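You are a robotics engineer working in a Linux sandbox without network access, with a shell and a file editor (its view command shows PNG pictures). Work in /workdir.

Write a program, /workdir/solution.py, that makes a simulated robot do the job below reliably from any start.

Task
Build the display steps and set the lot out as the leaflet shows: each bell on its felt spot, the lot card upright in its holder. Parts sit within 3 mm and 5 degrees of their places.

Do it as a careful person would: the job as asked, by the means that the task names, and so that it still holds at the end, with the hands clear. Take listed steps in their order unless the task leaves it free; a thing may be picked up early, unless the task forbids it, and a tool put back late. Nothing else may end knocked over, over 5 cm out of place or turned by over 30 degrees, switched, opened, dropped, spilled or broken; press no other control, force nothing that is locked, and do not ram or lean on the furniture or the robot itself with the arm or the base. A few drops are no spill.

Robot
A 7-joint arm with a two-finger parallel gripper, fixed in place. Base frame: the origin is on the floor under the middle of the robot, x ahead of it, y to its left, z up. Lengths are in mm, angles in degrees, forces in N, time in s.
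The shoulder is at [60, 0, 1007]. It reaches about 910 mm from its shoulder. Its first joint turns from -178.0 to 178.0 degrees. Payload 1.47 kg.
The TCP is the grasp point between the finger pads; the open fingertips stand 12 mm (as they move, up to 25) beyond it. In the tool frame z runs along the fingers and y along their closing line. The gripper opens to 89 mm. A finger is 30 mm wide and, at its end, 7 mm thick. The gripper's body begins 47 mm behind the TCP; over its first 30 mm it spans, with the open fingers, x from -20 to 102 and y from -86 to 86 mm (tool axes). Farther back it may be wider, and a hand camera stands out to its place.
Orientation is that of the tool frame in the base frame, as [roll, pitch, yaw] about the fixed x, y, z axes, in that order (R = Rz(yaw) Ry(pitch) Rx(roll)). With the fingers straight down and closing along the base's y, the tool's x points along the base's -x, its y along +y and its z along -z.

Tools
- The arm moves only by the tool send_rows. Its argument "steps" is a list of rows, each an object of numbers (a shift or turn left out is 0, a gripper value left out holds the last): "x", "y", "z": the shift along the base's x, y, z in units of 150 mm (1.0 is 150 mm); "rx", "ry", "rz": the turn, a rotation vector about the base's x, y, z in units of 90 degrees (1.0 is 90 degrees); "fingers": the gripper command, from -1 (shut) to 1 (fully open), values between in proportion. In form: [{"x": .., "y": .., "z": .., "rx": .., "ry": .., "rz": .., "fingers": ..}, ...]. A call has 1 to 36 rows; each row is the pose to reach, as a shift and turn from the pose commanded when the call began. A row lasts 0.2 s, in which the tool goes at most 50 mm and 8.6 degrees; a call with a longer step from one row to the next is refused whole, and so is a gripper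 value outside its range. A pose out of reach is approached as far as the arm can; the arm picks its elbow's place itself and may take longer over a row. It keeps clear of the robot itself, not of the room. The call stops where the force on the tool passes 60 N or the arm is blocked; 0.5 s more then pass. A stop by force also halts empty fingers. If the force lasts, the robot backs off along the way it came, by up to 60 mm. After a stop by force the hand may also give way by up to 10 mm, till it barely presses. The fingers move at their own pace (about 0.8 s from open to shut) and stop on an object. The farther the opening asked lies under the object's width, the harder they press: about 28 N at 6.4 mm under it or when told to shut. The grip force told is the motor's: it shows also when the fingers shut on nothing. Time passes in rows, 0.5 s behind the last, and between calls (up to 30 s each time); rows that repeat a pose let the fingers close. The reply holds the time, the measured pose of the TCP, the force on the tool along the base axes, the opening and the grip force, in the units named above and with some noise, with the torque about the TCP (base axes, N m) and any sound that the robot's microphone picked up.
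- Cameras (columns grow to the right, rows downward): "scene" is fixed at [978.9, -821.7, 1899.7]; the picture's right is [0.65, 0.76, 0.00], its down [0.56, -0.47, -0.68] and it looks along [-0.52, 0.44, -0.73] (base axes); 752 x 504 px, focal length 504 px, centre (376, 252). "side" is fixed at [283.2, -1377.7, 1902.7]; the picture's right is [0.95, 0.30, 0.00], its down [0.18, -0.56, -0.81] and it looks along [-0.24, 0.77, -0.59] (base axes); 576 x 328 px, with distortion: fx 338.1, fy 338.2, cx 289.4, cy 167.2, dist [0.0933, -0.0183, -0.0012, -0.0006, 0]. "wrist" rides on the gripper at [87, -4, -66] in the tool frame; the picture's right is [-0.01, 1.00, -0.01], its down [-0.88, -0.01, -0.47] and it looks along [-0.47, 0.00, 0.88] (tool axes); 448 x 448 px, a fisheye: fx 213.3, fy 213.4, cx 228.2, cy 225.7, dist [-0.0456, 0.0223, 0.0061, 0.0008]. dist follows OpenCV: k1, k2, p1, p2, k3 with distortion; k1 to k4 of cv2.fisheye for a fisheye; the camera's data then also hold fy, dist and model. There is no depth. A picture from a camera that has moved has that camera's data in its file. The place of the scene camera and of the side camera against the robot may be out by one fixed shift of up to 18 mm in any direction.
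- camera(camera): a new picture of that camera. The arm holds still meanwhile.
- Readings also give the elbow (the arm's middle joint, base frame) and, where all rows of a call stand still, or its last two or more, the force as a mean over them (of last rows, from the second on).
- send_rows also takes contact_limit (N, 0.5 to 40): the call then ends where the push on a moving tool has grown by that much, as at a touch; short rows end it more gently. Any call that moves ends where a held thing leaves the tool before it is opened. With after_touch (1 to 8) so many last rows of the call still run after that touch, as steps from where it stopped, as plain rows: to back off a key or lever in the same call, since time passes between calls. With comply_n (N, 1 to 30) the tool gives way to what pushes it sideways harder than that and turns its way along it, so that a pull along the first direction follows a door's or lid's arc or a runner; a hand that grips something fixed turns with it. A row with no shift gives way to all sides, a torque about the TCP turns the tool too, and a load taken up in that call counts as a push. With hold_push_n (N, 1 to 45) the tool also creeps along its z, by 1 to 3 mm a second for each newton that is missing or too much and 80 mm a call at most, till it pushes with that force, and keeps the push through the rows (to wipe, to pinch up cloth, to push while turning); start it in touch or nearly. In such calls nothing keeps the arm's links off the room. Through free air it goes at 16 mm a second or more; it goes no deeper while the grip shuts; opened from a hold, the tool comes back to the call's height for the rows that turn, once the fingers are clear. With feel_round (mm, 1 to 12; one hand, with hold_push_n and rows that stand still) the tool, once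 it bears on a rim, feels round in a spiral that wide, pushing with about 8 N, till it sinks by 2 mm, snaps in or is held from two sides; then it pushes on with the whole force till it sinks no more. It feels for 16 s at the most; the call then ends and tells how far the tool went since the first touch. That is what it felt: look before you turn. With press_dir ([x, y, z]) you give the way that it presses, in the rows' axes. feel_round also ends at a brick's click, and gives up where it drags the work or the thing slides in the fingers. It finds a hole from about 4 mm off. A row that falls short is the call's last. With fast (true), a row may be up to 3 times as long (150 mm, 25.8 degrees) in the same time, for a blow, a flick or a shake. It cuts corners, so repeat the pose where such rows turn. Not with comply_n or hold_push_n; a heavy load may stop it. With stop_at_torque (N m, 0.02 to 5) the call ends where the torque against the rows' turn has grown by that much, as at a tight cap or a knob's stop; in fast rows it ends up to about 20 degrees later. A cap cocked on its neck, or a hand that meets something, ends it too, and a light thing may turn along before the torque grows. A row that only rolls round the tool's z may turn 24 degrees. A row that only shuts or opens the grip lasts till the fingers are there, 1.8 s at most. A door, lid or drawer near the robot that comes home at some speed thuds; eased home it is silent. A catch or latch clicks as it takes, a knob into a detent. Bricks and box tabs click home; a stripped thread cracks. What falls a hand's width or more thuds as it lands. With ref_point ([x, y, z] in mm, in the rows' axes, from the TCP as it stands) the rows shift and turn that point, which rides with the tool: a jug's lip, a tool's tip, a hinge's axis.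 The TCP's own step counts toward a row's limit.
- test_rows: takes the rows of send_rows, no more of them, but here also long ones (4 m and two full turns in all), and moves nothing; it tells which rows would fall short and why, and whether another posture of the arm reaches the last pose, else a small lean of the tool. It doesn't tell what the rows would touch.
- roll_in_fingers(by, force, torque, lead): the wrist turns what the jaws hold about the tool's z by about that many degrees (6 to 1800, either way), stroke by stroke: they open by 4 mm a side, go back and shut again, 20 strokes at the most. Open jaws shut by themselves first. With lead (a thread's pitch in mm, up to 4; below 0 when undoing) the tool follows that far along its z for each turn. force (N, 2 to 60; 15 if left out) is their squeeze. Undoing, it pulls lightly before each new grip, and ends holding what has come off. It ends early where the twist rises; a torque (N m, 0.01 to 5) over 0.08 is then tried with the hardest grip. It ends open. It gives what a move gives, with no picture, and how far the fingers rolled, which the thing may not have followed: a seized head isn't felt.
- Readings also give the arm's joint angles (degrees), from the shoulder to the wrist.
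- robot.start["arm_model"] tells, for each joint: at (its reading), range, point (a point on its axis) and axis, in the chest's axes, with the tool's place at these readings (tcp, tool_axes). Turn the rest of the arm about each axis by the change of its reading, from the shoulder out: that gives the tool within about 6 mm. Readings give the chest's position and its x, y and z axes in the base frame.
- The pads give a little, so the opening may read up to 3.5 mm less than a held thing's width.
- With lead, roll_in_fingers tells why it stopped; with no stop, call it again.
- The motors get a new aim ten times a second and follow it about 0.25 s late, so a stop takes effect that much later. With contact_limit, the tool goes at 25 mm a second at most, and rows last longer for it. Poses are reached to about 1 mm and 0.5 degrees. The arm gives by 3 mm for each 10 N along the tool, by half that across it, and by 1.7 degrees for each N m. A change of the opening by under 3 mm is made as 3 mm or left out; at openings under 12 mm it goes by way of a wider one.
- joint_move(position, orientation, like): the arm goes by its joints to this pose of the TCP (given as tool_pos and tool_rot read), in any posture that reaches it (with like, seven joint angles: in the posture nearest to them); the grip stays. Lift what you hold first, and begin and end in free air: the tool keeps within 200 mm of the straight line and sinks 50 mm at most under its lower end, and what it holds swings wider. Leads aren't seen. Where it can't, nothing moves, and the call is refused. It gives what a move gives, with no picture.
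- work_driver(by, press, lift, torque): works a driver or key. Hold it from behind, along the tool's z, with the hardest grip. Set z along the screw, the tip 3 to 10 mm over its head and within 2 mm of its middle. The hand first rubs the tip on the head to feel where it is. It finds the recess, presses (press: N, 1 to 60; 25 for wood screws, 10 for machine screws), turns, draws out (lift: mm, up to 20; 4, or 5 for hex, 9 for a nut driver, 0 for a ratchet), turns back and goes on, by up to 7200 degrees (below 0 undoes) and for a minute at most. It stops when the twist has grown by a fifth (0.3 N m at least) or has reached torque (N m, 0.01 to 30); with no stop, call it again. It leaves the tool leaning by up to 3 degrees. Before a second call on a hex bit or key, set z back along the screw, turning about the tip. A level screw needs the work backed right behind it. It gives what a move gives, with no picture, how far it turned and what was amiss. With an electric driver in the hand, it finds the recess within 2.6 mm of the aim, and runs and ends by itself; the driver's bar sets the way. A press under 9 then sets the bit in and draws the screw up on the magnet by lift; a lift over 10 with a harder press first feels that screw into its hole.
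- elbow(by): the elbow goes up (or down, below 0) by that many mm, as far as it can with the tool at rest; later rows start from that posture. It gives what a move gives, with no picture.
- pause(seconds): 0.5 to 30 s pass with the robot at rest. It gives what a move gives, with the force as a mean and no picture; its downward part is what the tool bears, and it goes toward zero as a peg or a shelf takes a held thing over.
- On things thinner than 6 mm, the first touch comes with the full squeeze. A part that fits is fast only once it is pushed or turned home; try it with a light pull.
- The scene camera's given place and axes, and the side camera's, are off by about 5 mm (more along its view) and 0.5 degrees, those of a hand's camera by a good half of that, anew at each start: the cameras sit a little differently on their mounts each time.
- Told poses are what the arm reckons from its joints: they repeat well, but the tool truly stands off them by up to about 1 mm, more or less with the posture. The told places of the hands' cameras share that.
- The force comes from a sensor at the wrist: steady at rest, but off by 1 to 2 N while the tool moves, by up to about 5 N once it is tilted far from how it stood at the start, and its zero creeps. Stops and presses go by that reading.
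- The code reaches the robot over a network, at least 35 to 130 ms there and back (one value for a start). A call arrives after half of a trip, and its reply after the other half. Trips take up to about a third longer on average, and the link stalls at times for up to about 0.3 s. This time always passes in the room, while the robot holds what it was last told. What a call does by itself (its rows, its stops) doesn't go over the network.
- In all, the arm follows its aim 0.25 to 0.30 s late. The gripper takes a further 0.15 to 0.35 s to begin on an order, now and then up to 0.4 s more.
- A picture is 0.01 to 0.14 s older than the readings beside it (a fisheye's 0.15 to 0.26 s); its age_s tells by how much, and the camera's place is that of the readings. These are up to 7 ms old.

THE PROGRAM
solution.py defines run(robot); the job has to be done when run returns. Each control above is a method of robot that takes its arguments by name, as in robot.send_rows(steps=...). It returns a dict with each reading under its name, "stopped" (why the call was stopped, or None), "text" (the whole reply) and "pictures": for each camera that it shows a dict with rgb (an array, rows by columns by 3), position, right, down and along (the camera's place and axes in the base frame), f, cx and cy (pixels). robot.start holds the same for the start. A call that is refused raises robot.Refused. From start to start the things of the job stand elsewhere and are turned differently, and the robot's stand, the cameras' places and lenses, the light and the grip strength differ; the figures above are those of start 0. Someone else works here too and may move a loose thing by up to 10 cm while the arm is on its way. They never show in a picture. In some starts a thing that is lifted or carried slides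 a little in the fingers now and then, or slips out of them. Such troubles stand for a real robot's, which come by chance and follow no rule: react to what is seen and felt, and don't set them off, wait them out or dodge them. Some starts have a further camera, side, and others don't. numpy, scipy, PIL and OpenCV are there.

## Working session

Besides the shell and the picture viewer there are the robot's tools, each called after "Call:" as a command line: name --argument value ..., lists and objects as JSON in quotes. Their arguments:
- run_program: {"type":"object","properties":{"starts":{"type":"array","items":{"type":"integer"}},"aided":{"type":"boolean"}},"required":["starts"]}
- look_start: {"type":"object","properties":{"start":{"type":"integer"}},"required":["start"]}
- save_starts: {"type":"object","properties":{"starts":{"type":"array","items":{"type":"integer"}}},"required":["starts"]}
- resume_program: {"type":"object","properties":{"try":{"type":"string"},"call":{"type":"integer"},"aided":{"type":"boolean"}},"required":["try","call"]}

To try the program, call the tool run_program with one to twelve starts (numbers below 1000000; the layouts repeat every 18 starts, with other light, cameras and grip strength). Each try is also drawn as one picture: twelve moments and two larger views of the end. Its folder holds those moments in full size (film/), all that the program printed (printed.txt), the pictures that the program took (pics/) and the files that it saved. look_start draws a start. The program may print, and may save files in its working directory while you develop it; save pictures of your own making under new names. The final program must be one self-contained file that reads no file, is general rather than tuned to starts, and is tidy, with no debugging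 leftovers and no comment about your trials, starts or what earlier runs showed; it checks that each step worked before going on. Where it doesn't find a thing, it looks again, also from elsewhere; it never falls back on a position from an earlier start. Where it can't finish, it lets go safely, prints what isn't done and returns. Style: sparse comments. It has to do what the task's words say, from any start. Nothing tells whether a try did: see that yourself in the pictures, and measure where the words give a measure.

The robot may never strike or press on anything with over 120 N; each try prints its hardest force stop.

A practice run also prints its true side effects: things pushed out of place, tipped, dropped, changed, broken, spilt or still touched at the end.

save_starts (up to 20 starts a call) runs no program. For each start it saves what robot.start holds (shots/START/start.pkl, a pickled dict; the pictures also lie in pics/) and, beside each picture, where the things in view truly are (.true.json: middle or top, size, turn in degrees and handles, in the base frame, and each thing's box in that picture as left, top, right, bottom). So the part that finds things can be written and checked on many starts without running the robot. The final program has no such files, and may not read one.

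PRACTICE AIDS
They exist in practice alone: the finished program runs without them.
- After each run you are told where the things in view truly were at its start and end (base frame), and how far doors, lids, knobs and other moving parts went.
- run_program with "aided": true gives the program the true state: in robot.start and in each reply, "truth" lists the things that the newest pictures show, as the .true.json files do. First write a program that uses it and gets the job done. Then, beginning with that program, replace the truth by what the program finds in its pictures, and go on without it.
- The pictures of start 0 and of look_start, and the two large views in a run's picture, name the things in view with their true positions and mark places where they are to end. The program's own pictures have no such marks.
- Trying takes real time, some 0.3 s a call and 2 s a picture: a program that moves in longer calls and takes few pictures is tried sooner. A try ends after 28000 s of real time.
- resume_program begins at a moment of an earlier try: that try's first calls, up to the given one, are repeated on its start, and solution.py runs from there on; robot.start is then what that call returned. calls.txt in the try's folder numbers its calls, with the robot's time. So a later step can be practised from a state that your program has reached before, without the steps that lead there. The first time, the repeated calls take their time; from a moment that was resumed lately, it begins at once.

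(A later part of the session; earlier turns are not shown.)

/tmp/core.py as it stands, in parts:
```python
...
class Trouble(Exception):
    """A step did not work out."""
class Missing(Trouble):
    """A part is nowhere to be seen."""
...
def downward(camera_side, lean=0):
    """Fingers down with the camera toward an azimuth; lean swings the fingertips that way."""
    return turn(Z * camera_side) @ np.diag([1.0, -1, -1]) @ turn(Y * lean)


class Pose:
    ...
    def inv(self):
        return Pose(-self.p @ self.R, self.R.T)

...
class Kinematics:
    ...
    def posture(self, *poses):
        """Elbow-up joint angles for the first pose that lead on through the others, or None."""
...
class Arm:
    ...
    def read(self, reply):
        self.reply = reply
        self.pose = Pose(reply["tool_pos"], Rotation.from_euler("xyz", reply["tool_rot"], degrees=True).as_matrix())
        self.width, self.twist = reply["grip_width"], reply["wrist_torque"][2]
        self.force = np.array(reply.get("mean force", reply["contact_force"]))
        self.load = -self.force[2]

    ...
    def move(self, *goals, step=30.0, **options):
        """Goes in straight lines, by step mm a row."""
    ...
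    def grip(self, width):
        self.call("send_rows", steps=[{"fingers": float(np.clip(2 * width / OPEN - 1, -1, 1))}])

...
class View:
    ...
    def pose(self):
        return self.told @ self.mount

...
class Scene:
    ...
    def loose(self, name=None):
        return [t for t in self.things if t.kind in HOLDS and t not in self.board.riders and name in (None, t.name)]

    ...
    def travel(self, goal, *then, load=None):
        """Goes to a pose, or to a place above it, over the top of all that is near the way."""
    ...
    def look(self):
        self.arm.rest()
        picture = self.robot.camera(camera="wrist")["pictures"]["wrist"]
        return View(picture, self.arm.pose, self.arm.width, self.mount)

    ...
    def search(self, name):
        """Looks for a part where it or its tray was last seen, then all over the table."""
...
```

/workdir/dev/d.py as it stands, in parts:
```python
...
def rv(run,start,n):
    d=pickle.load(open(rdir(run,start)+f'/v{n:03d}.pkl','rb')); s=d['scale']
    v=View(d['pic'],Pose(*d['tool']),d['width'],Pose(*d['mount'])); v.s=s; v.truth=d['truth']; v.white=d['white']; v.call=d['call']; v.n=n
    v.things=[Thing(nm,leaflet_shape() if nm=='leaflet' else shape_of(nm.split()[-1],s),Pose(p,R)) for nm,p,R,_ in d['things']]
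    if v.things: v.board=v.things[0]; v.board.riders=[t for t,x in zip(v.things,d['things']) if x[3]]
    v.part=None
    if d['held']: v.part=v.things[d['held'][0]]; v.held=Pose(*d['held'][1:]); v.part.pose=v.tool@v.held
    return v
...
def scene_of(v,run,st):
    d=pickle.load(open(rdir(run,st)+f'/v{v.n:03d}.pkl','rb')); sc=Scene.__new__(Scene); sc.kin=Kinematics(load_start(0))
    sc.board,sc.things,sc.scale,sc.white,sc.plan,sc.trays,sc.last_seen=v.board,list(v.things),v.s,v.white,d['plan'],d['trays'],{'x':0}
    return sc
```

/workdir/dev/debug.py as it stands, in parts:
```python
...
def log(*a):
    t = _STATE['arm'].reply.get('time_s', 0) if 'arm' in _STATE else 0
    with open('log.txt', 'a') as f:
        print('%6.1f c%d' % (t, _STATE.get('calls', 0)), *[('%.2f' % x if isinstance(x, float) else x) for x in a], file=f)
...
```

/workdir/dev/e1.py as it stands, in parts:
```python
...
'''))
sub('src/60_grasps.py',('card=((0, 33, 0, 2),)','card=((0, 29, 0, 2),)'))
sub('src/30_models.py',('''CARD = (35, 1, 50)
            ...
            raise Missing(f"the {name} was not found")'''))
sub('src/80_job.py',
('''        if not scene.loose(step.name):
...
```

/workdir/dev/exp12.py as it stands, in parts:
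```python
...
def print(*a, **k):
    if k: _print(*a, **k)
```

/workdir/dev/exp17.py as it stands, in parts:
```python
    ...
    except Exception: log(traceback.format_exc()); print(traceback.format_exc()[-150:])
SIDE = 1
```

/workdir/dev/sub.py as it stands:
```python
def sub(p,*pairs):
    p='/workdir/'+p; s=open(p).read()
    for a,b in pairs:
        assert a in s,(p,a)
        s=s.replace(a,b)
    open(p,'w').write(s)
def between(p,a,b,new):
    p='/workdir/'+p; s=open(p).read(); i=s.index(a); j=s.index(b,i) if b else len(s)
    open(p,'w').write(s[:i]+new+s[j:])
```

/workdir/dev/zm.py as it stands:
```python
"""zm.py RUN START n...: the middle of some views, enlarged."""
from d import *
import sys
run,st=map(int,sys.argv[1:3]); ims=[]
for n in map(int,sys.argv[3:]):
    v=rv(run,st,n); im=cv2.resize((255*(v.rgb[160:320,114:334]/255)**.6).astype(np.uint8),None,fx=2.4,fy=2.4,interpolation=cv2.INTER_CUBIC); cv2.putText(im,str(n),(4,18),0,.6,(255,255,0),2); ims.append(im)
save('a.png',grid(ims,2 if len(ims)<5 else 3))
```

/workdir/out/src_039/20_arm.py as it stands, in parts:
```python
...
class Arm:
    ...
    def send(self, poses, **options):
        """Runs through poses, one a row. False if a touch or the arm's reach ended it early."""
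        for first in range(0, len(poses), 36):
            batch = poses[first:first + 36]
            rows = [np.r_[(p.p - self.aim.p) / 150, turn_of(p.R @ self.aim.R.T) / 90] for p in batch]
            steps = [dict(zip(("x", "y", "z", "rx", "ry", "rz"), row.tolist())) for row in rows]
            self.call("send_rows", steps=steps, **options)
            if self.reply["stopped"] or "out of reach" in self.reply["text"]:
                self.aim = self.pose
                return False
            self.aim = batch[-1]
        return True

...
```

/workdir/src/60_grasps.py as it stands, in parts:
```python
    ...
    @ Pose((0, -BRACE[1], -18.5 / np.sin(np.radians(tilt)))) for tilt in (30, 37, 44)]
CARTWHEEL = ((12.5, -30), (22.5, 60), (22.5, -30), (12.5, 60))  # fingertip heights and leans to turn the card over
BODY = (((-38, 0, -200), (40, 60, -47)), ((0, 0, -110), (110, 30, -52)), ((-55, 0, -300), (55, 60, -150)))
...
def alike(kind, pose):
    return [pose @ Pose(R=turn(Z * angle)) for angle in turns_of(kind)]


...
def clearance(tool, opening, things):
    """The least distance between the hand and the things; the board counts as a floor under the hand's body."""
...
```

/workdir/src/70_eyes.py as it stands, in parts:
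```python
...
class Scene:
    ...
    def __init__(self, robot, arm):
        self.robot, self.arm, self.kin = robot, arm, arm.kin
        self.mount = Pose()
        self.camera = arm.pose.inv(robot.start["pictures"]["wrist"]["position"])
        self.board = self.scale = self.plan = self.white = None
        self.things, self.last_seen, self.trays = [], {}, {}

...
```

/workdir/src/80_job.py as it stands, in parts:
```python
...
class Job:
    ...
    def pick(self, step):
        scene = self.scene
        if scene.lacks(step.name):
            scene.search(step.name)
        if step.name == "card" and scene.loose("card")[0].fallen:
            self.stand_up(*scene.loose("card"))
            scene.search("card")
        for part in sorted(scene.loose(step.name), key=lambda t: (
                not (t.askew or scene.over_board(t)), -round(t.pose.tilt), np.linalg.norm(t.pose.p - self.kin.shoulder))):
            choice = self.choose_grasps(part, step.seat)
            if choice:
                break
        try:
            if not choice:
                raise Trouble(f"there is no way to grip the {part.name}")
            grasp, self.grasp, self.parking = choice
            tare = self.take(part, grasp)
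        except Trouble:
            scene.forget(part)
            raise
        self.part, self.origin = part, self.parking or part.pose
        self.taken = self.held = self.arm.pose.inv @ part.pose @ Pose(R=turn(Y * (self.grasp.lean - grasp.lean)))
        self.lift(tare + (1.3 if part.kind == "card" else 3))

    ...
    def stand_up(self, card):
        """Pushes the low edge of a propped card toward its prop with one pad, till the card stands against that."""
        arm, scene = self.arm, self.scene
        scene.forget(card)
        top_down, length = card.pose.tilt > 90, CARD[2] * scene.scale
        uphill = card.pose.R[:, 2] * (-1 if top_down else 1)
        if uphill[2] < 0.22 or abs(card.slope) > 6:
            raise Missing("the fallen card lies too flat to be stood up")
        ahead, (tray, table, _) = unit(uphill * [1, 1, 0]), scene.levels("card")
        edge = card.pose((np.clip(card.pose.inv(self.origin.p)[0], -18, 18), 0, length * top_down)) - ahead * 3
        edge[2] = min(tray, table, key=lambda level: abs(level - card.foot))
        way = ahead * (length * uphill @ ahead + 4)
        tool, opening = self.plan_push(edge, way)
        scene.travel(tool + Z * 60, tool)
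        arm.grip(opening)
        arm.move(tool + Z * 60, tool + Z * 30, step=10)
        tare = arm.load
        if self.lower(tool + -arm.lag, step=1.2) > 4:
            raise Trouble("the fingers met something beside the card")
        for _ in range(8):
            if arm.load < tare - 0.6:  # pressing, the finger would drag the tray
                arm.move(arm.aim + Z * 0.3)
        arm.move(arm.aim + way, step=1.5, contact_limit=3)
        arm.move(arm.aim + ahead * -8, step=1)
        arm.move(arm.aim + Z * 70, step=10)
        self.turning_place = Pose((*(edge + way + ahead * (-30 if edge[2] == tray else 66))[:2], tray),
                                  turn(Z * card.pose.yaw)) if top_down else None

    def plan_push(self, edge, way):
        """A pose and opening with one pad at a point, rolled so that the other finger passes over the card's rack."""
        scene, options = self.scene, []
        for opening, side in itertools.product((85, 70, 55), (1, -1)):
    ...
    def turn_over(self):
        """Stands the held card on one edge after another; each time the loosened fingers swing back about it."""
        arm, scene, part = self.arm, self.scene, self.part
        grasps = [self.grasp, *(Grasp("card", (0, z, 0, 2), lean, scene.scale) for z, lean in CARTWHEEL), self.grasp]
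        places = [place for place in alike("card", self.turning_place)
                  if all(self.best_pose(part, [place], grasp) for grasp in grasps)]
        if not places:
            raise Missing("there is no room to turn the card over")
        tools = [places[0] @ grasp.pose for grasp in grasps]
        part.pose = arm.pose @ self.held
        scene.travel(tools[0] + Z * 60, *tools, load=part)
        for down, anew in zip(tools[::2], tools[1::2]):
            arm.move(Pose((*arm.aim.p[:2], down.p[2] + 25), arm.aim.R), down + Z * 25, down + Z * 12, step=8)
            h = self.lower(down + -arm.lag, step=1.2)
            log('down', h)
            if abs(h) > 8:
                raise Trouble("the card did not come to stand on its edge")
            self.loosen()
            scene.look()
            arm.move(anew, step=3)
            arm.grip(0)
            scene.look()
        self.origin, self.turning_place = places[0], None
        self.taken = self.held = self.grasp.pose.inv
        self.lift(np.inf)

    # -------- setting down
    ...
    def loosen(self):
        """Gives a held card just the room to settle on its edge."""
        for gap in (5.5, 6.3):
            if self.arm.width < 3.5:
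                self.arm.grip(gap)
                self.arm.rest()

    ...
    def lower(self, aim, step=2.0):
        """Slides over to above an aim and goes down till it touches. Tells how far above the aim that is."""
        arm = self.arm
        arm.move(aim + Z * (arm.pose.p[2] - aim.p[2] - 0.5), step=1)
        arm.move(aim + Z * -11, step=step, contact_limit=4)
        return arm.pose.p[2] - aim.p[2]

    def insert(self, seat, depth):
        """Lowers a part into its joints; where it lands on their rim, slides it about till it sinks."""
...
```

```bash
cd /workdir; cut -c1-150 runs/046_start107/log.txt | tail -42
```

```text
 414.8 c6   confirm v0 card True 0.88 [-0.18  0.67  0.  ] -0.24
 417.6 c9   confirm v1 card True 0.73 [-0.17 -0.11  0.01] 0.16
 425.9 c16 pick card w 0.01 lean 0 side 0 [-0.4  0.  -0.4]
 433.2 c20 touch card [ 0.4  0.4 -0.2] free
 450.6 c34 spot v5 card card 0.91 [355. 478. 757.] 111
 450.6 c34 lying [ 0.61  1.1  16.84] [ 0.66 45.02 -0.32] 111.34
 469.7 c39 touch None [-0.1  0.5 10.8] 
 495.3 c55 spot v8 card card 0.81 [356. 477. 740.] 0
 505.6 c60   confirm v9 card True 0.89 [-0.05 -0.08  0.  ] 0.03
 508.4 c63   confirm v10 card True 0.73 [-0.2   0.09  0.  ] -0.08
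 516.7 c70 pick card w 0.01 lean 0 side 0 [0.2 0.  0.2]
 518.0 c72 STOPPED stopped in row 1: the held thing left the tool; the commanded pose is now the measured one
 518.8 c72 PRINT Setting the card: the part slipped out of the fingers.
 534.4 c86 spot v14 card card 0.82 [355. 477. 740.] 0
 545.4 c91   confirm v15 card True 0.90 [-0.26  0.33  0.01] 0.23
 548.2 c94   confirm v16 card True 0.73 [ 0.12 -0.15  0.  ] -0.17
 556.4 c101 pick card w 0.01 lean 0 side 0 [-0.1  0.1 -0. ]
 559.3 c103 PRINT Setting the card: there is no room to turn the card over.
 560.5 c104 TEXT put back card 
 564.6 c109   held v18 card 0.70 [ 0.  -0.1 -0. ] [ 0. -0.  0.] w 1.90 lag [-0.1 -0.3] 
 569.3 c110 touch card [-0.2  0.1 -0.3] free
 571.7 c111 touch card [-0.2  0.5  6.1] 
```

```bash
cd /workdir/dev; cat > c48.py <<'E'
from d import *
import re
for run in (34,38,33,32,31,30):
  for dd in sorted(_g.glob(f'/workdir/runs/{run:03d}_*')):
    st=int(dd.split('start')[1])
    if not os.path.exists(dd+'/log.txt'): continue
    m=re.search(r'confirm v(\d+) card True',open(dd+'/log.txt').read())
    if not m: continue
    v=rv(run,st,int(m[1])); sc=scene_of(v,run,st); c=[t for t in v.things if t.name=='card'][0]; s=v.s
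    if len(sc.board.riders)<15: continue
    oth=[t for t in v.things if t is not c]; out=[]
    for dy in (26,44):
      place=c.pose@Pose(Y*np.copysign(dy,c.pose.inv(sc.trays['treads'])[1]))
      for p in alike('card',place):
        T=[p@Pose(Z*z*s,downward(0,lean))@Pose(Z*-19) for z,lean in((25,-30),(35,60),(35,-30),(25,60))]
        ok=sc.kin.posture(p@Pose(Z*110,downward(0)),*T) is not None
        if ok: out.append((dy,[int(clearance(t,8,oth)) for t in T]))
    print(st%18,out)
E
python3 c48.py | sort -n | awk '!s[$1]++'
```

```text
Traceback (most recent call last):
  File "/workdir/dev/c48.py", line 4, in <module>
    for dd in sorted(_g.glob(f'/workdir/runs/{run:03d}_*')):
                     ^^
NameError: name '_g' is not defined
```

```bash
cd /workdir/dev; sed -i 's/_g\.glob/glob.glob/; s/(34,38,33,32,31,30)/range(38,20,-1)/' c48.py; python3 c48.py | sort -n | awk '!s[$1]++'
```

```text
0 [(26, [11, 15, 21, 5]), (44, [11, 15, 21, 5])]
1 [(26, [11, 14, 21, 5]), (44, [11, 14, 21, 5])]
2 [(26, [11, 14, 21, 5]), (44, [11, 14, 21, 5])]
3 [(26, [11, 14, 20, 5]), (44, [11, 14, 20, 5])]
4 [(26, [11, 14, 21, 5]), (44, [11, 14, 21, 5])]
5 [(26, [11, 15, 21, 5]), (44, [11, 15, 21, 5])]
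6 [(26, [11, 14, 20, 5]), (44, [11, 14, 20, 5])]
7 [(26, [11, 14, 20, 5]), (44, [11, 14, 20, 5])]
8 [(26, [11, 15, 21, 5]), (44, [11, 15, 21, 5])]
9 [(26, [11, 14, 20, 5]), (44, [11, 14, 20, 5])]
10 [(26, [11, 15, 21, 5]), (44, [11, 15, 21, 5])]
11 []
12 [(26, [11, 14, 21, 5]), (26, [11, 12, 21, 5]), (44, [11, 14, 21, 5]), (44, [11, 12, 21, 5])]
13 []
14 [(26, [11, 15, 21, 5]), (44, [11, 15, 21, 5])]
15 [(26, [11, 14, 21, 5]), (44, [11, 14, 21, 5])]
16 [(26, [11, 14, 20, 5]), (44, [11, 14, 20, 5])]
17 [(26, [11, 14, 20, 5]), (44, [11, 14, 20, 5])]
```

```bash
cd /workdir/dev; python3 - <<'E'
from sub import *
between('src/80_job.py','        grasps = [self.grasp, *(','        part.pose = arm.pose @ self.held\n        scene.travel(tools','''        swings = [Pose(Z * z * scene.scale, downward(0, lean)) @ Pose(Z * -19) for z, lean in CARTWHEEL]
        others = [t for t in scene.things if t is not part]
        for shift, place in itertools.product((0, 50, -50), alike("card", self.turning_place)):
            tools = [place @ Pose(X * shift) @ hold for hold in (self.grasp.pose, *swings, self.grasp.pose)]
            if min(clearance(tool, 8, others) for tool in tools) > 2 and self.kin.posture(*tools) is not None:
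                break
        else:
            raise Missing("there is no room to turn the card over")
''')
sub('src/80_job.py',('''        self.origin, self.turning_place = places[0], None
        self.taken = self.held = self.grasp.pose.inv
''','''        self.taken = self.held = self.grasp.pose.inv
        self.origin, self.turning_place = arm.aim @ self.held, None
'''))
sub('src/60_grasps.py',('((12.5, -30), (22.5, 60), (22.5, -30), (12.5, 60))  # fingertip heights and leans to turn the card over','((25, -30), (35, 60), (35, -30), (25, 60))  # height of the card\'s middle and lean, to turn it over'))
sub('dev/c48.py',("for dy in (26,44):","for dx in (0,50,-50):"),("c.pose@Pose(Y*np.copysign(dy,","c.pose@Pose(X*dx+Y*np.copysign(30,"),("out.append((dy,","out.append((dx,"),("print(st%18,out)","print(st%18,[o[0] for o in out],c.pose.p.round(),round(c.pose.yaw))"))
E
python3 c48.py | sort -n | awk '!s[$1]++'; cd ..; ./build.sh "dev/restore.py dev/exp17.py"
```

```text
0 [0, 50, -50] [317. 391. 745.] 41
1 [0, 50, -50] [484. 316. 751.] 47
2 [0, 50, -50] [403. 372. 755.] 48
3 [0, 50, -50] [266. 474. 746.] 48
4 [0, 50, -50] [397. 314. 745.] 33
5 [0, 50, -50] [321. 431. 740.] 47
6 [0, -50] [221. 507. 738.] 56
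7 [0, 50, -50] [404. 381. 754.] 48
8 [0, -50] [458. 351. 744.] 44
9 [0, 50, -50] [421. 370. 742.] 58
10 [0, 50, -50] [457. 319. 751.] 19
11 [-50] [308. 523. 749.] 64
12 [0, 0, 50, -50, -50] [323. 357. 755.] 18
13 [-50] [420. 451. 751.] 38
14 [0, 50, -50] [323. 434. 736.] 58
15 [0, 50] [426. 342. 752.] 50
16 [0, 50, -50] [312. 443. 755.] 51
17 [0, -50] [354. 476. 740.] 38
```

Call:
resume_program --try "041_start107" --call 287

```text
start 107: the program ran to its end; ended at 700 s after 191 calls; force stops 0; side effects: none; picture: runs/047_start107/film.png
truly, at the start (base frame, mm): display board middle [483.0, 278.0, 747.0], turned 158.0 degrees; stepped cheek middle [736.0, 116.0, 796.0], turned -135.0 degrees; stepped cheek middle [768.0, 148.0, 796.0], turned -135.0 degrees; slotted brace middle [360.0, 634.0, 763.0], turned 128.0 degrees; display tread middle [205.0, 520.0, 752.0], turned 128.0 degrees; display tread middle [260.0, 562.0, 752.0], turned 128.0 degrees; display tread middle [315.0, 605.0, 752.0], turned 128.0 degrees; brass knob bell middle [767.0, 33.0, 761.0], turned 109.0 degrees; nickel knob bell middle [641.0, 77.0, 761.0], turned -58.0 degrees; copper knob bell middle [641.0, -9.0, 761.0], turned 134.0 degrees; blue enamel bell middle [602.0, 29.0, 770.0], turned -71.0 degrees; red enamel bell middle [578.0, 91.0, 770.0], turned 151.0 degrees; green enamel bell middle [680.0, -49.0, 770.0], turned 39.0 degrees; tall nickel bell middle [703.0, 39.0, 780.0], turned -46.0 degrees; tall copper bell middle [608.0, 136.0, 780.0], turned -174.0 degrees; tall brass bell middle [694.0, 104.0, 780.0], turned 104.0 degrees
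truly, at the end (base frame, mm): display board middle [483.0, 278.0, 747.0], turned 158.0 degrees; stepped cheek middle [549.0, 229.0, 795.0], turned 158.0 degrees; stepped cheek middle [402.0, 290.0, 795.0], turned 158.0 degrees; slotted brace middle [449.0, 197.0, 816.0], turned -22.0 degrees; display tread middle [495.0, 308.0, 780.0], turned -22.0 degrees; display tread middle [475.0, 259.0, 812.0], turned -22.0 degrees; display tread middle [456.0, 211.0, 845.0], turned -23.0 degrees; brass knob bell middle [767.0, 33.0, 761.0], turned 109.0 degrees; nickel knob bell middle [641.0, 77.0, 761.0], turned -58.0 degrees; copper knob bell middle [641.0, -9.0, 761.0], turned 134.0 degrees; blue enamel bell middle [602.0, 29.0, 770.0], turned -71.0 degrees; red enamel bell middle [578.0, 91.0, 770.0], turned 151.0 degrees; green enamel bell middle [680.0, -49.0, 770.0], turned 39.0 degrees; tall nickel bell middle [703.0, 39.0, 780.0], turned -46.0 degrees; tall copper bell middle [608.0, 136.0, 780.0], turned -174.0 degrees; tall brass bell middle [694.0, 104.0, 780.0], turned 104.0 degrees
Setting the card: there is no way to grip the card.
```

```bash
cd /workdir; cut -c1-150 runs/047_start107/log.txt | grep -v confirm | tail -42
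```

```text
 425.7 c16 pick card w 0.01 lean 0 side 0 [-0.3  0.  -0. ]
 432.9 c20 touch card [-0.2  0.3  0.3] free
 448.7 c34 spot v5 card card 0.91 [353. 479. 757.] 112
 448.7 c34 lying [-0.41  2.11 17.19] [-0.47 45.76 -0.65] 112.23
 467.1 c39 touch None [ 0.6  0.3 10.7] 
 476.2 c44 touch None [-9.5 10.8 -0.4] 
 491.2 c57 spot v8 card card 0.91 [358. 473. 759.] 114
 491.2 c57 PRINT Setting the card: there is no way to grip the card.
 506.3 c68 spot v11 card card 0.90 [358. 474. 761.] 116
 524.8 c73 touch None [-0.   0.1 10.7] 
 549.2 c90 spot v14 card card 0.83 [359. 474. 740.] 0
 571.0 c105 pick card w 0.01 lean 0 side 0 [-0.  -0.   0.5]
 584.2 c112 touch card [ 0.3  0.9 11.7] 
 584.2 c112 down 0.70
 601.6 c123 touch card [-0.3 -0.7 10. ] 
 601.6 c123 down -0.95
 620.0 c134 touch card [ 0.4 -0.2  8.9] 
 620.0 c134 down -2.12
 636.5 c148   held v24 card 0.58 [-0. -0. -0.] [-0. -0.  0.] w 1.90 lag [-0.15  0.39] 
 641.1 c151 touch card [-0.   0.2  0. ] free
 642.3 c153   held v25 card 0.62 [-0.   0.1 -0. ] [ 0. -0. -0.] w 1.90 lag [0.05 0.16] 
 648.9 c156 touch card [ 0.1  0.  20.5] 
 651.3 c158 touch card [ 0.1 -0.3 20.2] 
 653.6 c160 touch card [-0.1  0.2 20.2] 
 655.8 c162 touch card [-0.2  0.3 20.2] 
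 659.5 c164 touch card [ 0.4 -0.7 10.8] 
 664.3 c166 touch card [ 5.6 -2.1  0.5] 
 670.3 c169 touch card [ 0.5 -0.4  8. ] 
 677.3 c175 sits1 card False 0.78 [-0.3 -0.3  0. ] 3.50
 699.7 c191 sits1 card True 0.92 [-0.2 -0.3  0. ] 3.63
```

```bash
cd /workdir; sed -n '38,46p;72,79p' runs/047_start107/replies.txt | sed 's/| joint angles.*\]//; s/send_rows//' | cut -c1-330; cd dev; n=$(ls ../runs/047_start107/v*.pkl | wc -l); python3 zm.py 47 107 18 19 20 21 22 $((n-1))
```

```text
38  {} time_s: 460.6 | tool_pos: [349.6, 484.8, 791.7] | tool_rot: [171.0, 0.1, 37.8] | contact_force: [0.3, -0.8, 0.3] | wrist_torque: [0.13, 0.06, 0.0] | grip_width: 84.7 | finger_force: 0.0 
39  {'contact_limit': 4} time_s: 467.1 | tool_pos: [350.0, 485.0, 761.0] | tool_rot: [171.2, 0.1, 37.8] | contact_force: [0.2, -1.1, 2.4] | wrist_torque: [0.17, 0.15, 0.02] | grip_width: 85.1 | finger_force: 0.8  | stopped in row 29: the force on the tool changed by as much as was asked; the commanded pose now lies on the row's 
40  {} time_s: 468.0 | tool_pos: [349.9, 485.0, 761.0] | tool_rot: [171.2, 0.1, 37.8] | contact_force: [0.4, -0.8, 2.6] | wrist_torque: [0.16, 0.15, 0.01] | grip_width: 85.1 | finger_force: 1.0 
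41  {} time_s: 468.9 | tool_pos: [349.0, 484.5, 761.2] | tool_rot: [171.1, 0.1, 37.7] | contact_force: [1.1, -0.3, 1.7] | wrist_torque: [0.13, 0.1, -0.03] | grip_width: 84.7 | finger_force: 0.3 
42  {} time_s: 469.7 | tool_pos: [348.9, 484.4, 761.3] | tool_rot: [171.1, 0.1, 37.8] | contact_force: [0.3, -0.5, 1.1] | wrist_torque: [0.09, 0.11, 0.0] | grip_width: 84.7 | finger_force: 0.2 
43  {} time_s: 470.7 | tool_pos: [349.0, 484.5, 761.3] | tool_rot: [171.1, 0.1, 37.8] | contact_force: [0.2, -0.5, 0.8] | wrist_torque: [0.08, 0.11, 0.0] | grip_width: 84.7 | finger_force: 0.2 
44  {'contact_limit': 3} time_s: 476.2 | tool_pos: [369.6, 458.0, 761.8] | tool_rot: [171.0, 0.1, 37.8] | contact_force: [0.2, -0.5, 0.4] | wrist_torque: [0.09, 0.06, 0.0] | grip_width: 84.7 | finger_force: 0.0  | stopped in row 25: the force on the tool changed by as much as was asked; the commanded pose now lies on the row's l
45  {} time_s: 478.5 | tool_pos: [365.2, 464.6, 761.4] | tool_rot: [171.0, 0.1, 37.8] | contact_force: [0.2, -0.5, 0.7] | wrist_torque: [0.1, 0.08, 0.0] | grip_width: 84.7 | finger_force: 0.0 
46  {} time_s: 480.6 | tool_pos: [364.3, 464.9, 831.7] | tool_rot: [171.1, 0.1, 37.8] | contact_force: [0.1, -0.7, 0.1] | wrist_torque: [0.11, 0.05, 0.0] | grip_width: 84.7 | finger_force: 0.0 
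72  {} time_s: 518.3 | tool_pos: [354.7, 478.6, 790.6] | tool_rot: [170.8, 0.0, 37.9] | contact_force: [0.1, -0.4, 0.4] | wrist_torque: [0.07, 0.04, -0.01] | grip_width: 84.7 | finger_force: 0.0 
73  {'contact_limit': 4} time_s: 524.8 | tool_pos: [354.6, 478.5, 761.0] | tool_rot: [171.0, 0.0, 38.0] | contact_force: [-0.1, -0.9, 2.8] | wrist_torque: [0.15, 0.15, 0.02] | grip_width: 85.1 | finger_force: 0.6  | stopped in row 29: the force on the tool changed by as much as was asked; the commanded pose now lies on the row's
74  {} time_s: 525.7 | tool_pos: [354.6, 478.5, 761.0] | tool_rot: [171.0, 0.0, 38.0] | contact_force: [0.1, -0.7, 3.0] | wrist_torque: [0.17, 0.14, 0.01] | grip_width: 85.1 | finger_force: 0.8 
75  {} time_s: 526.5 | tool_pos: [354.6, 478.5, 761.3] | tool_rot: [170.9, 0.0, 37.9] | contact_force: [0.3, -0.6, 1.8] | wrist_torque: [0.14, 0.1, 0.0] | grip_width: 85.1 | finger_force: 0.3 
76  {} time_s: 527.4 | tool_pos: [354.6, 478.5, 761.4] | tool_rot: [170.9, 0.0, 37.9] | contact_force: [0.5, -0.3, 1.1] | wrist_torque: [0.12, 0.08, -0.01] | grip_width: 84.7 | finger_force: 0.1 
77  {'contact_limit': 3} time_s: 534.3 | tool_pos: [382.6, 442.6, 761.9] | tool_rot: [170.8, -0.1, 37.9] | contact_force: [-0.4, 0.0, 0.5] | wrist_torque: [0.11, 0.05, 0.0] | grip_width: 85.1 | finger_force: 0.3 
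78  {} time_s: 536.6 | tool_pos: [377.6, 448.5, 761.5] | tool_rot: [170.8, 0.0, 38.0] | contact_force: [0.4, -0.6, 0.9] | wrist_torque: [0.09, 0.07, -0.01] | grip_width: 84.7 | finger_force: 0.0 
79  {} time_s: 538.7 | tool_pos: [378.1, 448.2, 831.2] | tool_rot: [170.8, 0.0, 37.9] | contact_force: [0.4, -0.3, 0.1] | wrist_torque: [0.05, 0.08, -0.01] | grip_width: 84.7 | finger_force: 0.1 
```

View /workdir/out/a.png

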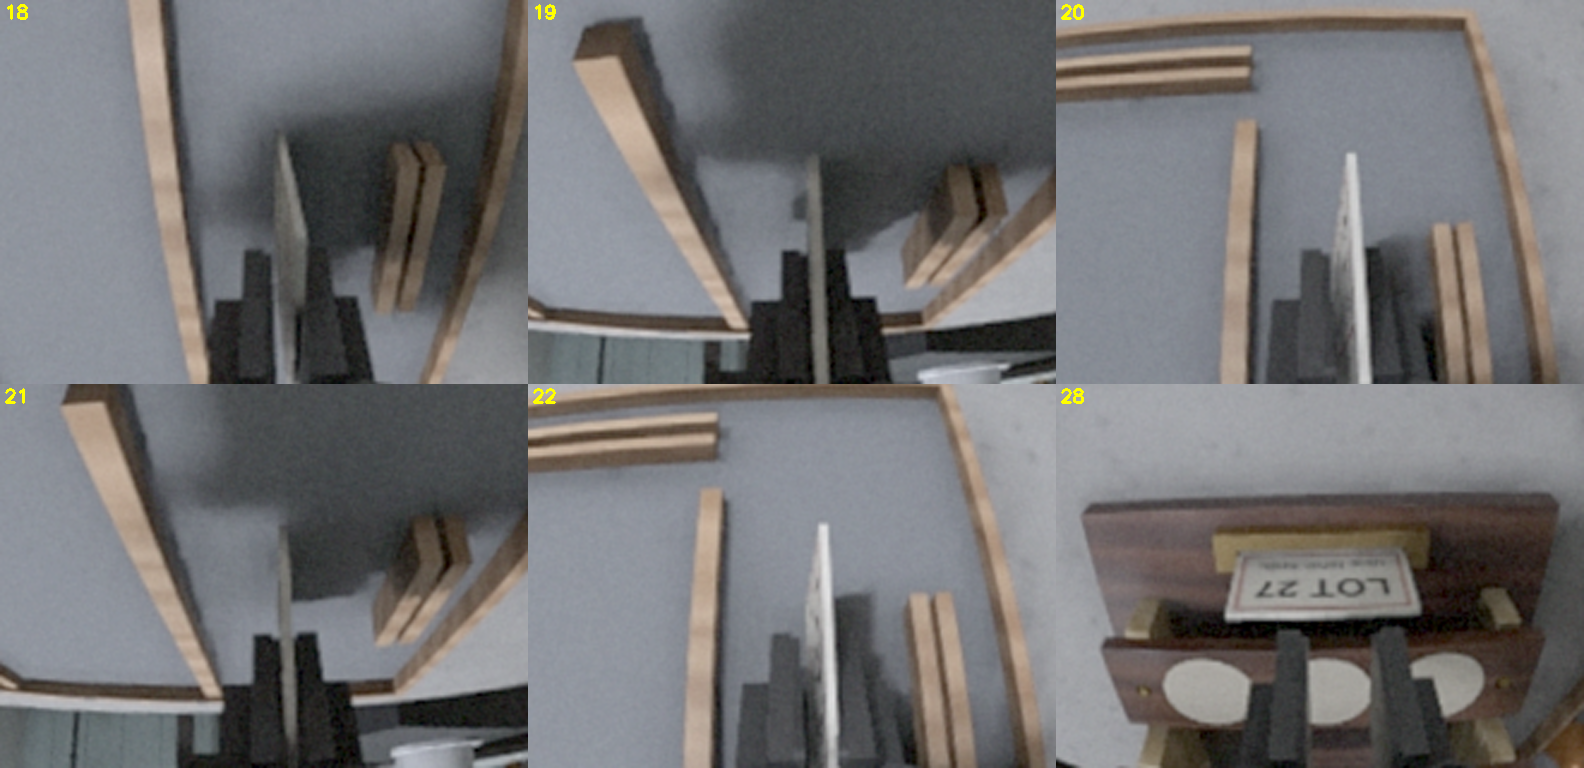

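```bash
cd /workdir/dev; python3 - <<'E'
from sub import *
sub('src/80_job.py',('''        arm.move(arm.aim + way, step=1.5, contact_limit=3)
''','''        for end in [arm.aim + way] * 3:
            arm.move(end, step=1.5, contact_limit=5)
'''),('''if top_down else None
''','''if top_down else None
        scene.search("card")
        if scene.loose("card")[0].fallen:
            raise Trouble("the card did not stay up")
'''),('''            self.stand_up(*scene.loose("card"))
            scene.search("card")
''','''            self.stand_up(*scene.loose("card"))
'''),('''            self.loosen()
            scene.look()
''','''            self.loosen()
'''),('''            arm.grip(0)
            scene.look()
''','''            arm.grip(0)
'''),('''            h = self.lower(down + -arm.lag, step=1.2)
            log('down', h)
            if abs(h) > 8:''','''            if abs(self.lower(down + -arm.lag, step=1.2)) > 8:'''))
sub('dev/exp17.py',('SIDE = 1','SIDE = -1'))
E
cat > c49.py <<'E'
from d import *
import re
done=set()
for run in range(38,20,-1):
  for dd in sorted(glob.glob(f'/workdir/runs/{run:03d}_*')):
    st=int(dd.split('start')[1])
    if not os.path.exists(dd+'/log.txt') or st in done: continue
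    m=re.search(r'confirm v(\d+) card True',open(dd+'/log.txt').read())
    if not m: continue
    v=rv(run,st,int(m[1])); sc=scene_of(v,run,st); c=[t for t in v.things if t.name=='card'][0]; s=v.s
    if len(sc.board.riders)<15: continue
    done.add(st); sc.things.remove(c); job=Job.__new__(Job); job.scene,job.kin=sc,sc.kin
    inw=c.pose.R[:,1]*np.sign(c.pose.inv(sc.trays['treads'])[1]); out=[]
    for y,dz,sg in((49,0,-1),(55,0,-1),(-60,-6,1),(-66,-6,1)):
        try: t,o=job.plan_push(c.pose.p+inw*y+Z*dz,inw*sg*48); out.append((o,int(min(clearance(p,o,sc.things) for p in (t,t+inw*sg*48)))))
        except Trouble: out.append(None)
    print(st%18,st,out)
E
python3 c49.py | sort -n | awk 's[$1]++<2'; cd ..; ./build.sh "dev/restore.py dev/exp17.py"
```

```text
0 54 [(85, 39), (85, 39), (85, 31), (85, 31)]
0 72 [(85, 39), (85, 39), (85, 31), (85, 31)]
1 55 [(85, 36), (85, 39), (85, 31), (85, 31)]
1 73 [(85, 35), (85, 39), (85, 31), (85, 31)]
2 74 [(70, 15), (70, 19), None, None]
3 75 [(85, 27), (85, 32), (85, 23), (85, 21)]
4 58 [None, None, None, None]
4 94 [None, None, None, None]
5 59 [(85, 22), (85, 27), (85, 27), (85, 21)]
5 77 [(85, 22), (85, 28), (85, 27), (85, 21)]
6 60 [(85, 38), (85, 39), (85, 27), (85, 22)]
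6 96 [(85, 36), (85, 39), (85, 25), (85, 20)]
7 79 [(55, 16), (55, 20), None, None]
8 80 [(55, 2), (55, 8), None, None]
8 98 [(55, 2), (55, 8), None, None]
9 63 [(85, 32), (85, 36), (85, 32), (85, 29)]
9 81 [(85, 35), (85, 38), (85, 32), (85, 29)]
10 100 [(85, 39), (85, 39), (85, 31), (85, 31)]
10 46 [(85, 39), (85, 39), (85, 31), (85, 31)]
11 101 [None, (55, 6), None, None]
11 47 [None, (55, 6), None, None]
12 102 [(85, 26), (85, 31), (85, 22), (85, 19)]
12 48 [(85, 25), (85, 30), (85, 21), (85, 18)]
13 103 [(85, 39), (85, 39), (85, 31), (85, 31)]
13 49 [(85, 39), (85, 39), (85, 31), (85, 31)]
14 104 [(55, 28), (70, 15), None, None]
14 50 [(55, 28), (70, 15), None, None]
15 51 [(55, 3), (55, 9), None, None]
15 69 [(55, 3), (55, 9), None, None]
16 52 [(85, 40), (85, 40), (85, 32), (85, 32)]
16 88 [(85, 40), (85, 40), (85, 32), (85, 32)]
17 53 [(85, 30), (85, 34), (85, 7), (85, 3)]
17 71 [(85, 30), (85, 34), (85, 7), (85, 2)]
```

Call:
resume_program --try "041_start107" --call 287

```text
start 107: the program ran to its end; ended at 623 s after 131 calls; force stops 0; side effects: none; picture: runs/048_start107/film.png
truly, at the start (base frame, mm): display board middle [483.0, 278.0, 747.0], turned 158.0 degrees; stepped cheek middle [736.0, 116.0, 796.0], turned -135.0 degrees; stepped cheek middle [768.0, 148.0, 796.0], turned -135.0 degrees; slotted brace middle [360.0, 634.0, 763.0], turned 128.0 degrees; display tread middle [205.0, 520.0, 752.0], turned 128.0 degrees; display tread middle [260.0, 562.0, 752.0], turned 128.0 degrees; display tread middle [315.0, 605.0, 752.0], turned 128.0 degrees; brass knob bell middle [767.0, 33.0, 761.0], turned 109.0 degrees; nickel knob bell middle [641.0, 77.0, 761.0], turned -58.0 degrees; copper knob bell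 middle [641.0, -9.0, 761.0], turned 134.0 degrees; blue enamel bell middle [602.0, 29.0, 770.0], turned -71.0 degrees; red enamel bell middle [578.0, 91.0, 770.0], turned 151.0 degrees; green enamel bell middle [680.0, -49.0, 770.0], turned 39.0 degrees; tall nickel bell middle [703.0, 39.0, 780.0], turned -46.0 degrees; tall copper bell middle [608.0, 136.0, 780.0], turned -174.0 degrees; tall brass bell middle [694.0, 104.0, 780.0], turned 104.0 degrees
truly, at the end (base frame, mm): display board middle [482.0, 279.0, 747.0], turned 158.0 degrees; stepped cheek middle [548.0, 231.0, 795.0], turned 158.0 degrees; stepped cheek middle [400.0, 290.0, 795.0], turned 158.0 degrees; slotted brace middle [448.0, 198.0, 816.0], turned -22.0 degrees; display tread middle [493.0, 309.0, 780.0], turned -22.0 degrees; display tread middle [473.0, 260.0, 812.0], turned -22.0 degrees; display tread middle [455.0, 211.0, 845.0], turned -22.0 degrees; brass knob bell middle [767.0, 33.0, 761.0], turned 109.0 degrees; nickel knob bell middle [641.0, 77.0, 761.0], turned -58.0 degrees; copper knob bell middle [641.0, -9.0, 761.0], turned 134.0 degrees; blue enamel bell middle [602.0, 29.0, 770.0], turned -71.0 degrees; red enamel bell middle [578.0, 91.0, 770.0], turned 151.0 degrees; green enamel bell middle [680.0, -49.0, 770.0], turned 39.0 degrees; tall nickel bell middle [703.0, 39.0, 780.0], turned -46.0 degrees; tall copper bell middle [608.0, 136.0, 780.0], turned -174.0 degrees; tall brass bell middle [694.0, 104.0, 780.0], turned 104.0 degrees
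```

```bash
cd /workdir; cut -c1-150 runs/048_start107/log.txt | grep -v confirm | tail -42
```

```text
 426.0 c16 pick card w 0.01 lean 0 side 0 [ 0.4 -0.1 -0.1]
 433.2 c20 touch card [ 0.1 -0.3  0.2] free
 448.6 c34 spot v5 card card 0.79 [364. 465. 758.] 117
 448.6 c34 lying [  0.04 -15.35  17.61] [  0.04 -57.34  -3.85] 117.07
 469.3 c39 touch None [ 0.3  0.4 11.7] 
 473.3 c41 touch None [ 17.8 -24.2   0.6] 
 496.4 c55 spot v8 card card 0.73 [365. 465. 734.] 0
 518.4 c70 pick card w 0.01 lean 0 side 0 [-0.2 -0.   0. ]
 530.7 c77 touch card [ 0.6  0.2 16.4] 
 546.4 c84 touch card [-1.1 -0.2  9.6] 
 562.2 c91 touch card [ 0.3 -0.1 11.4] 
 575.7 c101   held v12 card 0.65 [-0.  -0.3 -0. ] [-0.  -0.   0.1] w 1.90 lag [0.05 0.49] 
 580.4 c104 touch card [-0.2  0.3 -0.2] free
 581.5 c106   held v13 card 0.72 [ 0.  -0.2 -0. ] [ 0.  -0.   0.1] w 1.90 lag [-0.23  0.26] 
 588.7 c109 touch card [ 0.5  0.1 20.4] 
 591.2 c111 touch card [-0.4 -0.1 20.5] 
 593.6 c113 touch card [-0.   0.6 20.5] 
 597.6 c115 touch card [ 0.3 -0.6 10.7] 
 603.0 c117 touch card [ 3.6 -1.7  0.7] 
 609.0 c120 touch card [0.4 0.4 7.7] 
 623.1 c131 sits1 card True 0.88 [0.3 0.1 0. ] 1.89
```

```bash
cd /workdir; python3 - <<'E'
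import sys; sys.path.insert(0,'dev')
from sub import *
sub('src/80_job.py',("if abs(self.lower(down + -arm.lag, step=1.2)) > 8:","if not -8 < self.lower(down + -arm.lag, step=1.2) < 12:"),("down + Z * 25, down + Z * 12, step=8","down + Z * 25, down + Z * 16, step=8"))
import glob,cv2,numpy as np
P=sorted(glob.glob('runs/039_start114/pics/*_wrist.png'),key=lambda p:int(p.split('/')[-1].split('_')[0]))
ims=[]
for i in (114,115,119,120,121,122):
    im=cv2.resize(cv2.imread(P[i])[120:320,114:334],None,fx=2,fy=2,interpolation=cv2.INTER_CUBIC); cv2.putText(im,str(i),(4,18),0,.6,(0,255,255),2); ims.append(im)
cv2.imwrite('out/b.png',np.vstack([np.hstack(ims[:3]),np.hstack(ims[3:])]))
import json
P=sorted(glob.glob('runs/039_start115/pics/*_wrist.json'),key=lambda p:int(p.split('/')[-1].split('_')[0]))
for i,p in enumerate(P[:85]):
    if i>13: print(i,[round(x) for x in json.load(open(p))['position']],end=' ')
E
```

```text
14 [817, -86, 1035] 15 [818, -86, 970] 16 [819, -86, 925] 17 [689, -56, 1023] 18 [782, 12, 1023] 19 [688, 76, 1023] 20 [834, -51, 1041] 21 [847, -51, 976] 22 [847, -51, 931] 23 [351, 275, 1044] 24 [354, 270, 981] 25 [355, 270, 950] 26 [355, 269, 1011] 27 [648, -7, 972] 28 [650, -11, 906] 29 [688, -66, 1023] 30 [783, -1, 1023] 31 [689, 65, 1023] 32 [648, -8, 972] 33 [652, -13, 906] 34 [690, -66, 1022] 35 [784, 0, 1022] 36 [690, 66, 1022] 37 [648, -8, 971] 38 [651, -12, 906] 39 [688, -66, 1022] 40 [783, -1, 1023] 41 [690, 65, 1023] 42 [648, -10, 972] 43 [652, -13, 906] 44 [689, -67, 1022] 45 [783, -1, 1023] 46 [690, 64, 1023] 47 [651, -11, 972] 48 [654, -14, 906] 49 [692, -70, 1023] 50 [786, -4, 1024] 51 [692, 62, 1023] 52 [653, -12, 972] 53 [657, -15, 906] 54 [694, -71, 1023] 55 [788, -7, 1023] 56 [694, 60, 1023] 57 [655, -12, 972] 58 [658, -18, 907] 59 [695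, -73, 1023] 60 [790, -8, 1023] 61 [697, 59, 1023] 62 [658, -14, 973] 63 [662, -19, 907] 64 [699, -74, 1023] 65 [792, -11, 1024] 66 [700, 56, 1023] 67 [676, -169, 988] 68 [681, -174, 921] 69 [683, -175, 877] 70 [465, 312, 1057] 71 [464, 192, 1030] 72 [464, 193, 966] 73 [465, 193, 921] 74 [561, 221, 1045] 75 [560, 223, 941] 76 [560, 222, 910] 77 [560, 221, 970] 78 [333, 374, 1023] 79 [319, 488, 1024] 80 [217, 437, 1022] 81 [322, 608, 978] 82 [322, 608, 913] 83 [322, 608, 868] 84 [416, 472, 1023] 
```

View /workdir/out/b.png

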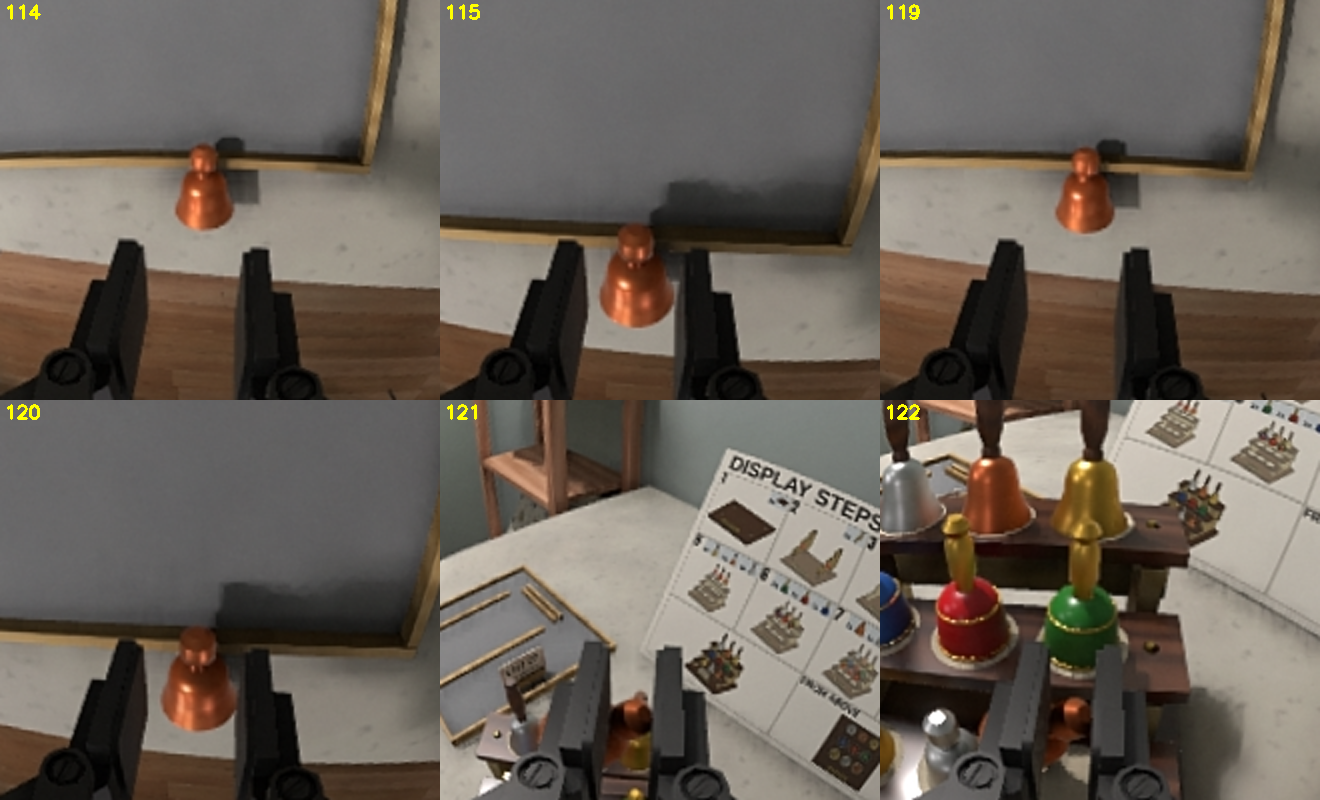

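```bash
cd /workdir; cat build.sh; ls; ls runs | tail -20; wc -l src/*
```

```text
#!/bin/sh
cd /workdir
cat src/[1-9]*.py > solution.py
[ "$1" = final ] || cat dev/debug.py $1 >> solution.py
python3 -m py_compile solution.py
__pycache__
build.sh
dev
out
pics
runs
shots
solution.py
src
start0
038_start98
039_start106
039_start107
039_start108
039_start109
039_start110
039_start111
039_start112
039_start113
039_start114
039_start115
041_start107
041_start114
042_start107
043_start107
044_start107
045_start107
046_start107
047_start107
048_start107
   96 src/10_base.py
  142 src/20_arm.py
  275 src/30_models.py
  159 src/40_vision.py
  190 src/50_search.py
   99 src/55_colours.py
   79 src/60_grasps.py
  227 src/70_eyes.py
  537 src/80_job.py
   12 src/90_run.py
 1816 total
```

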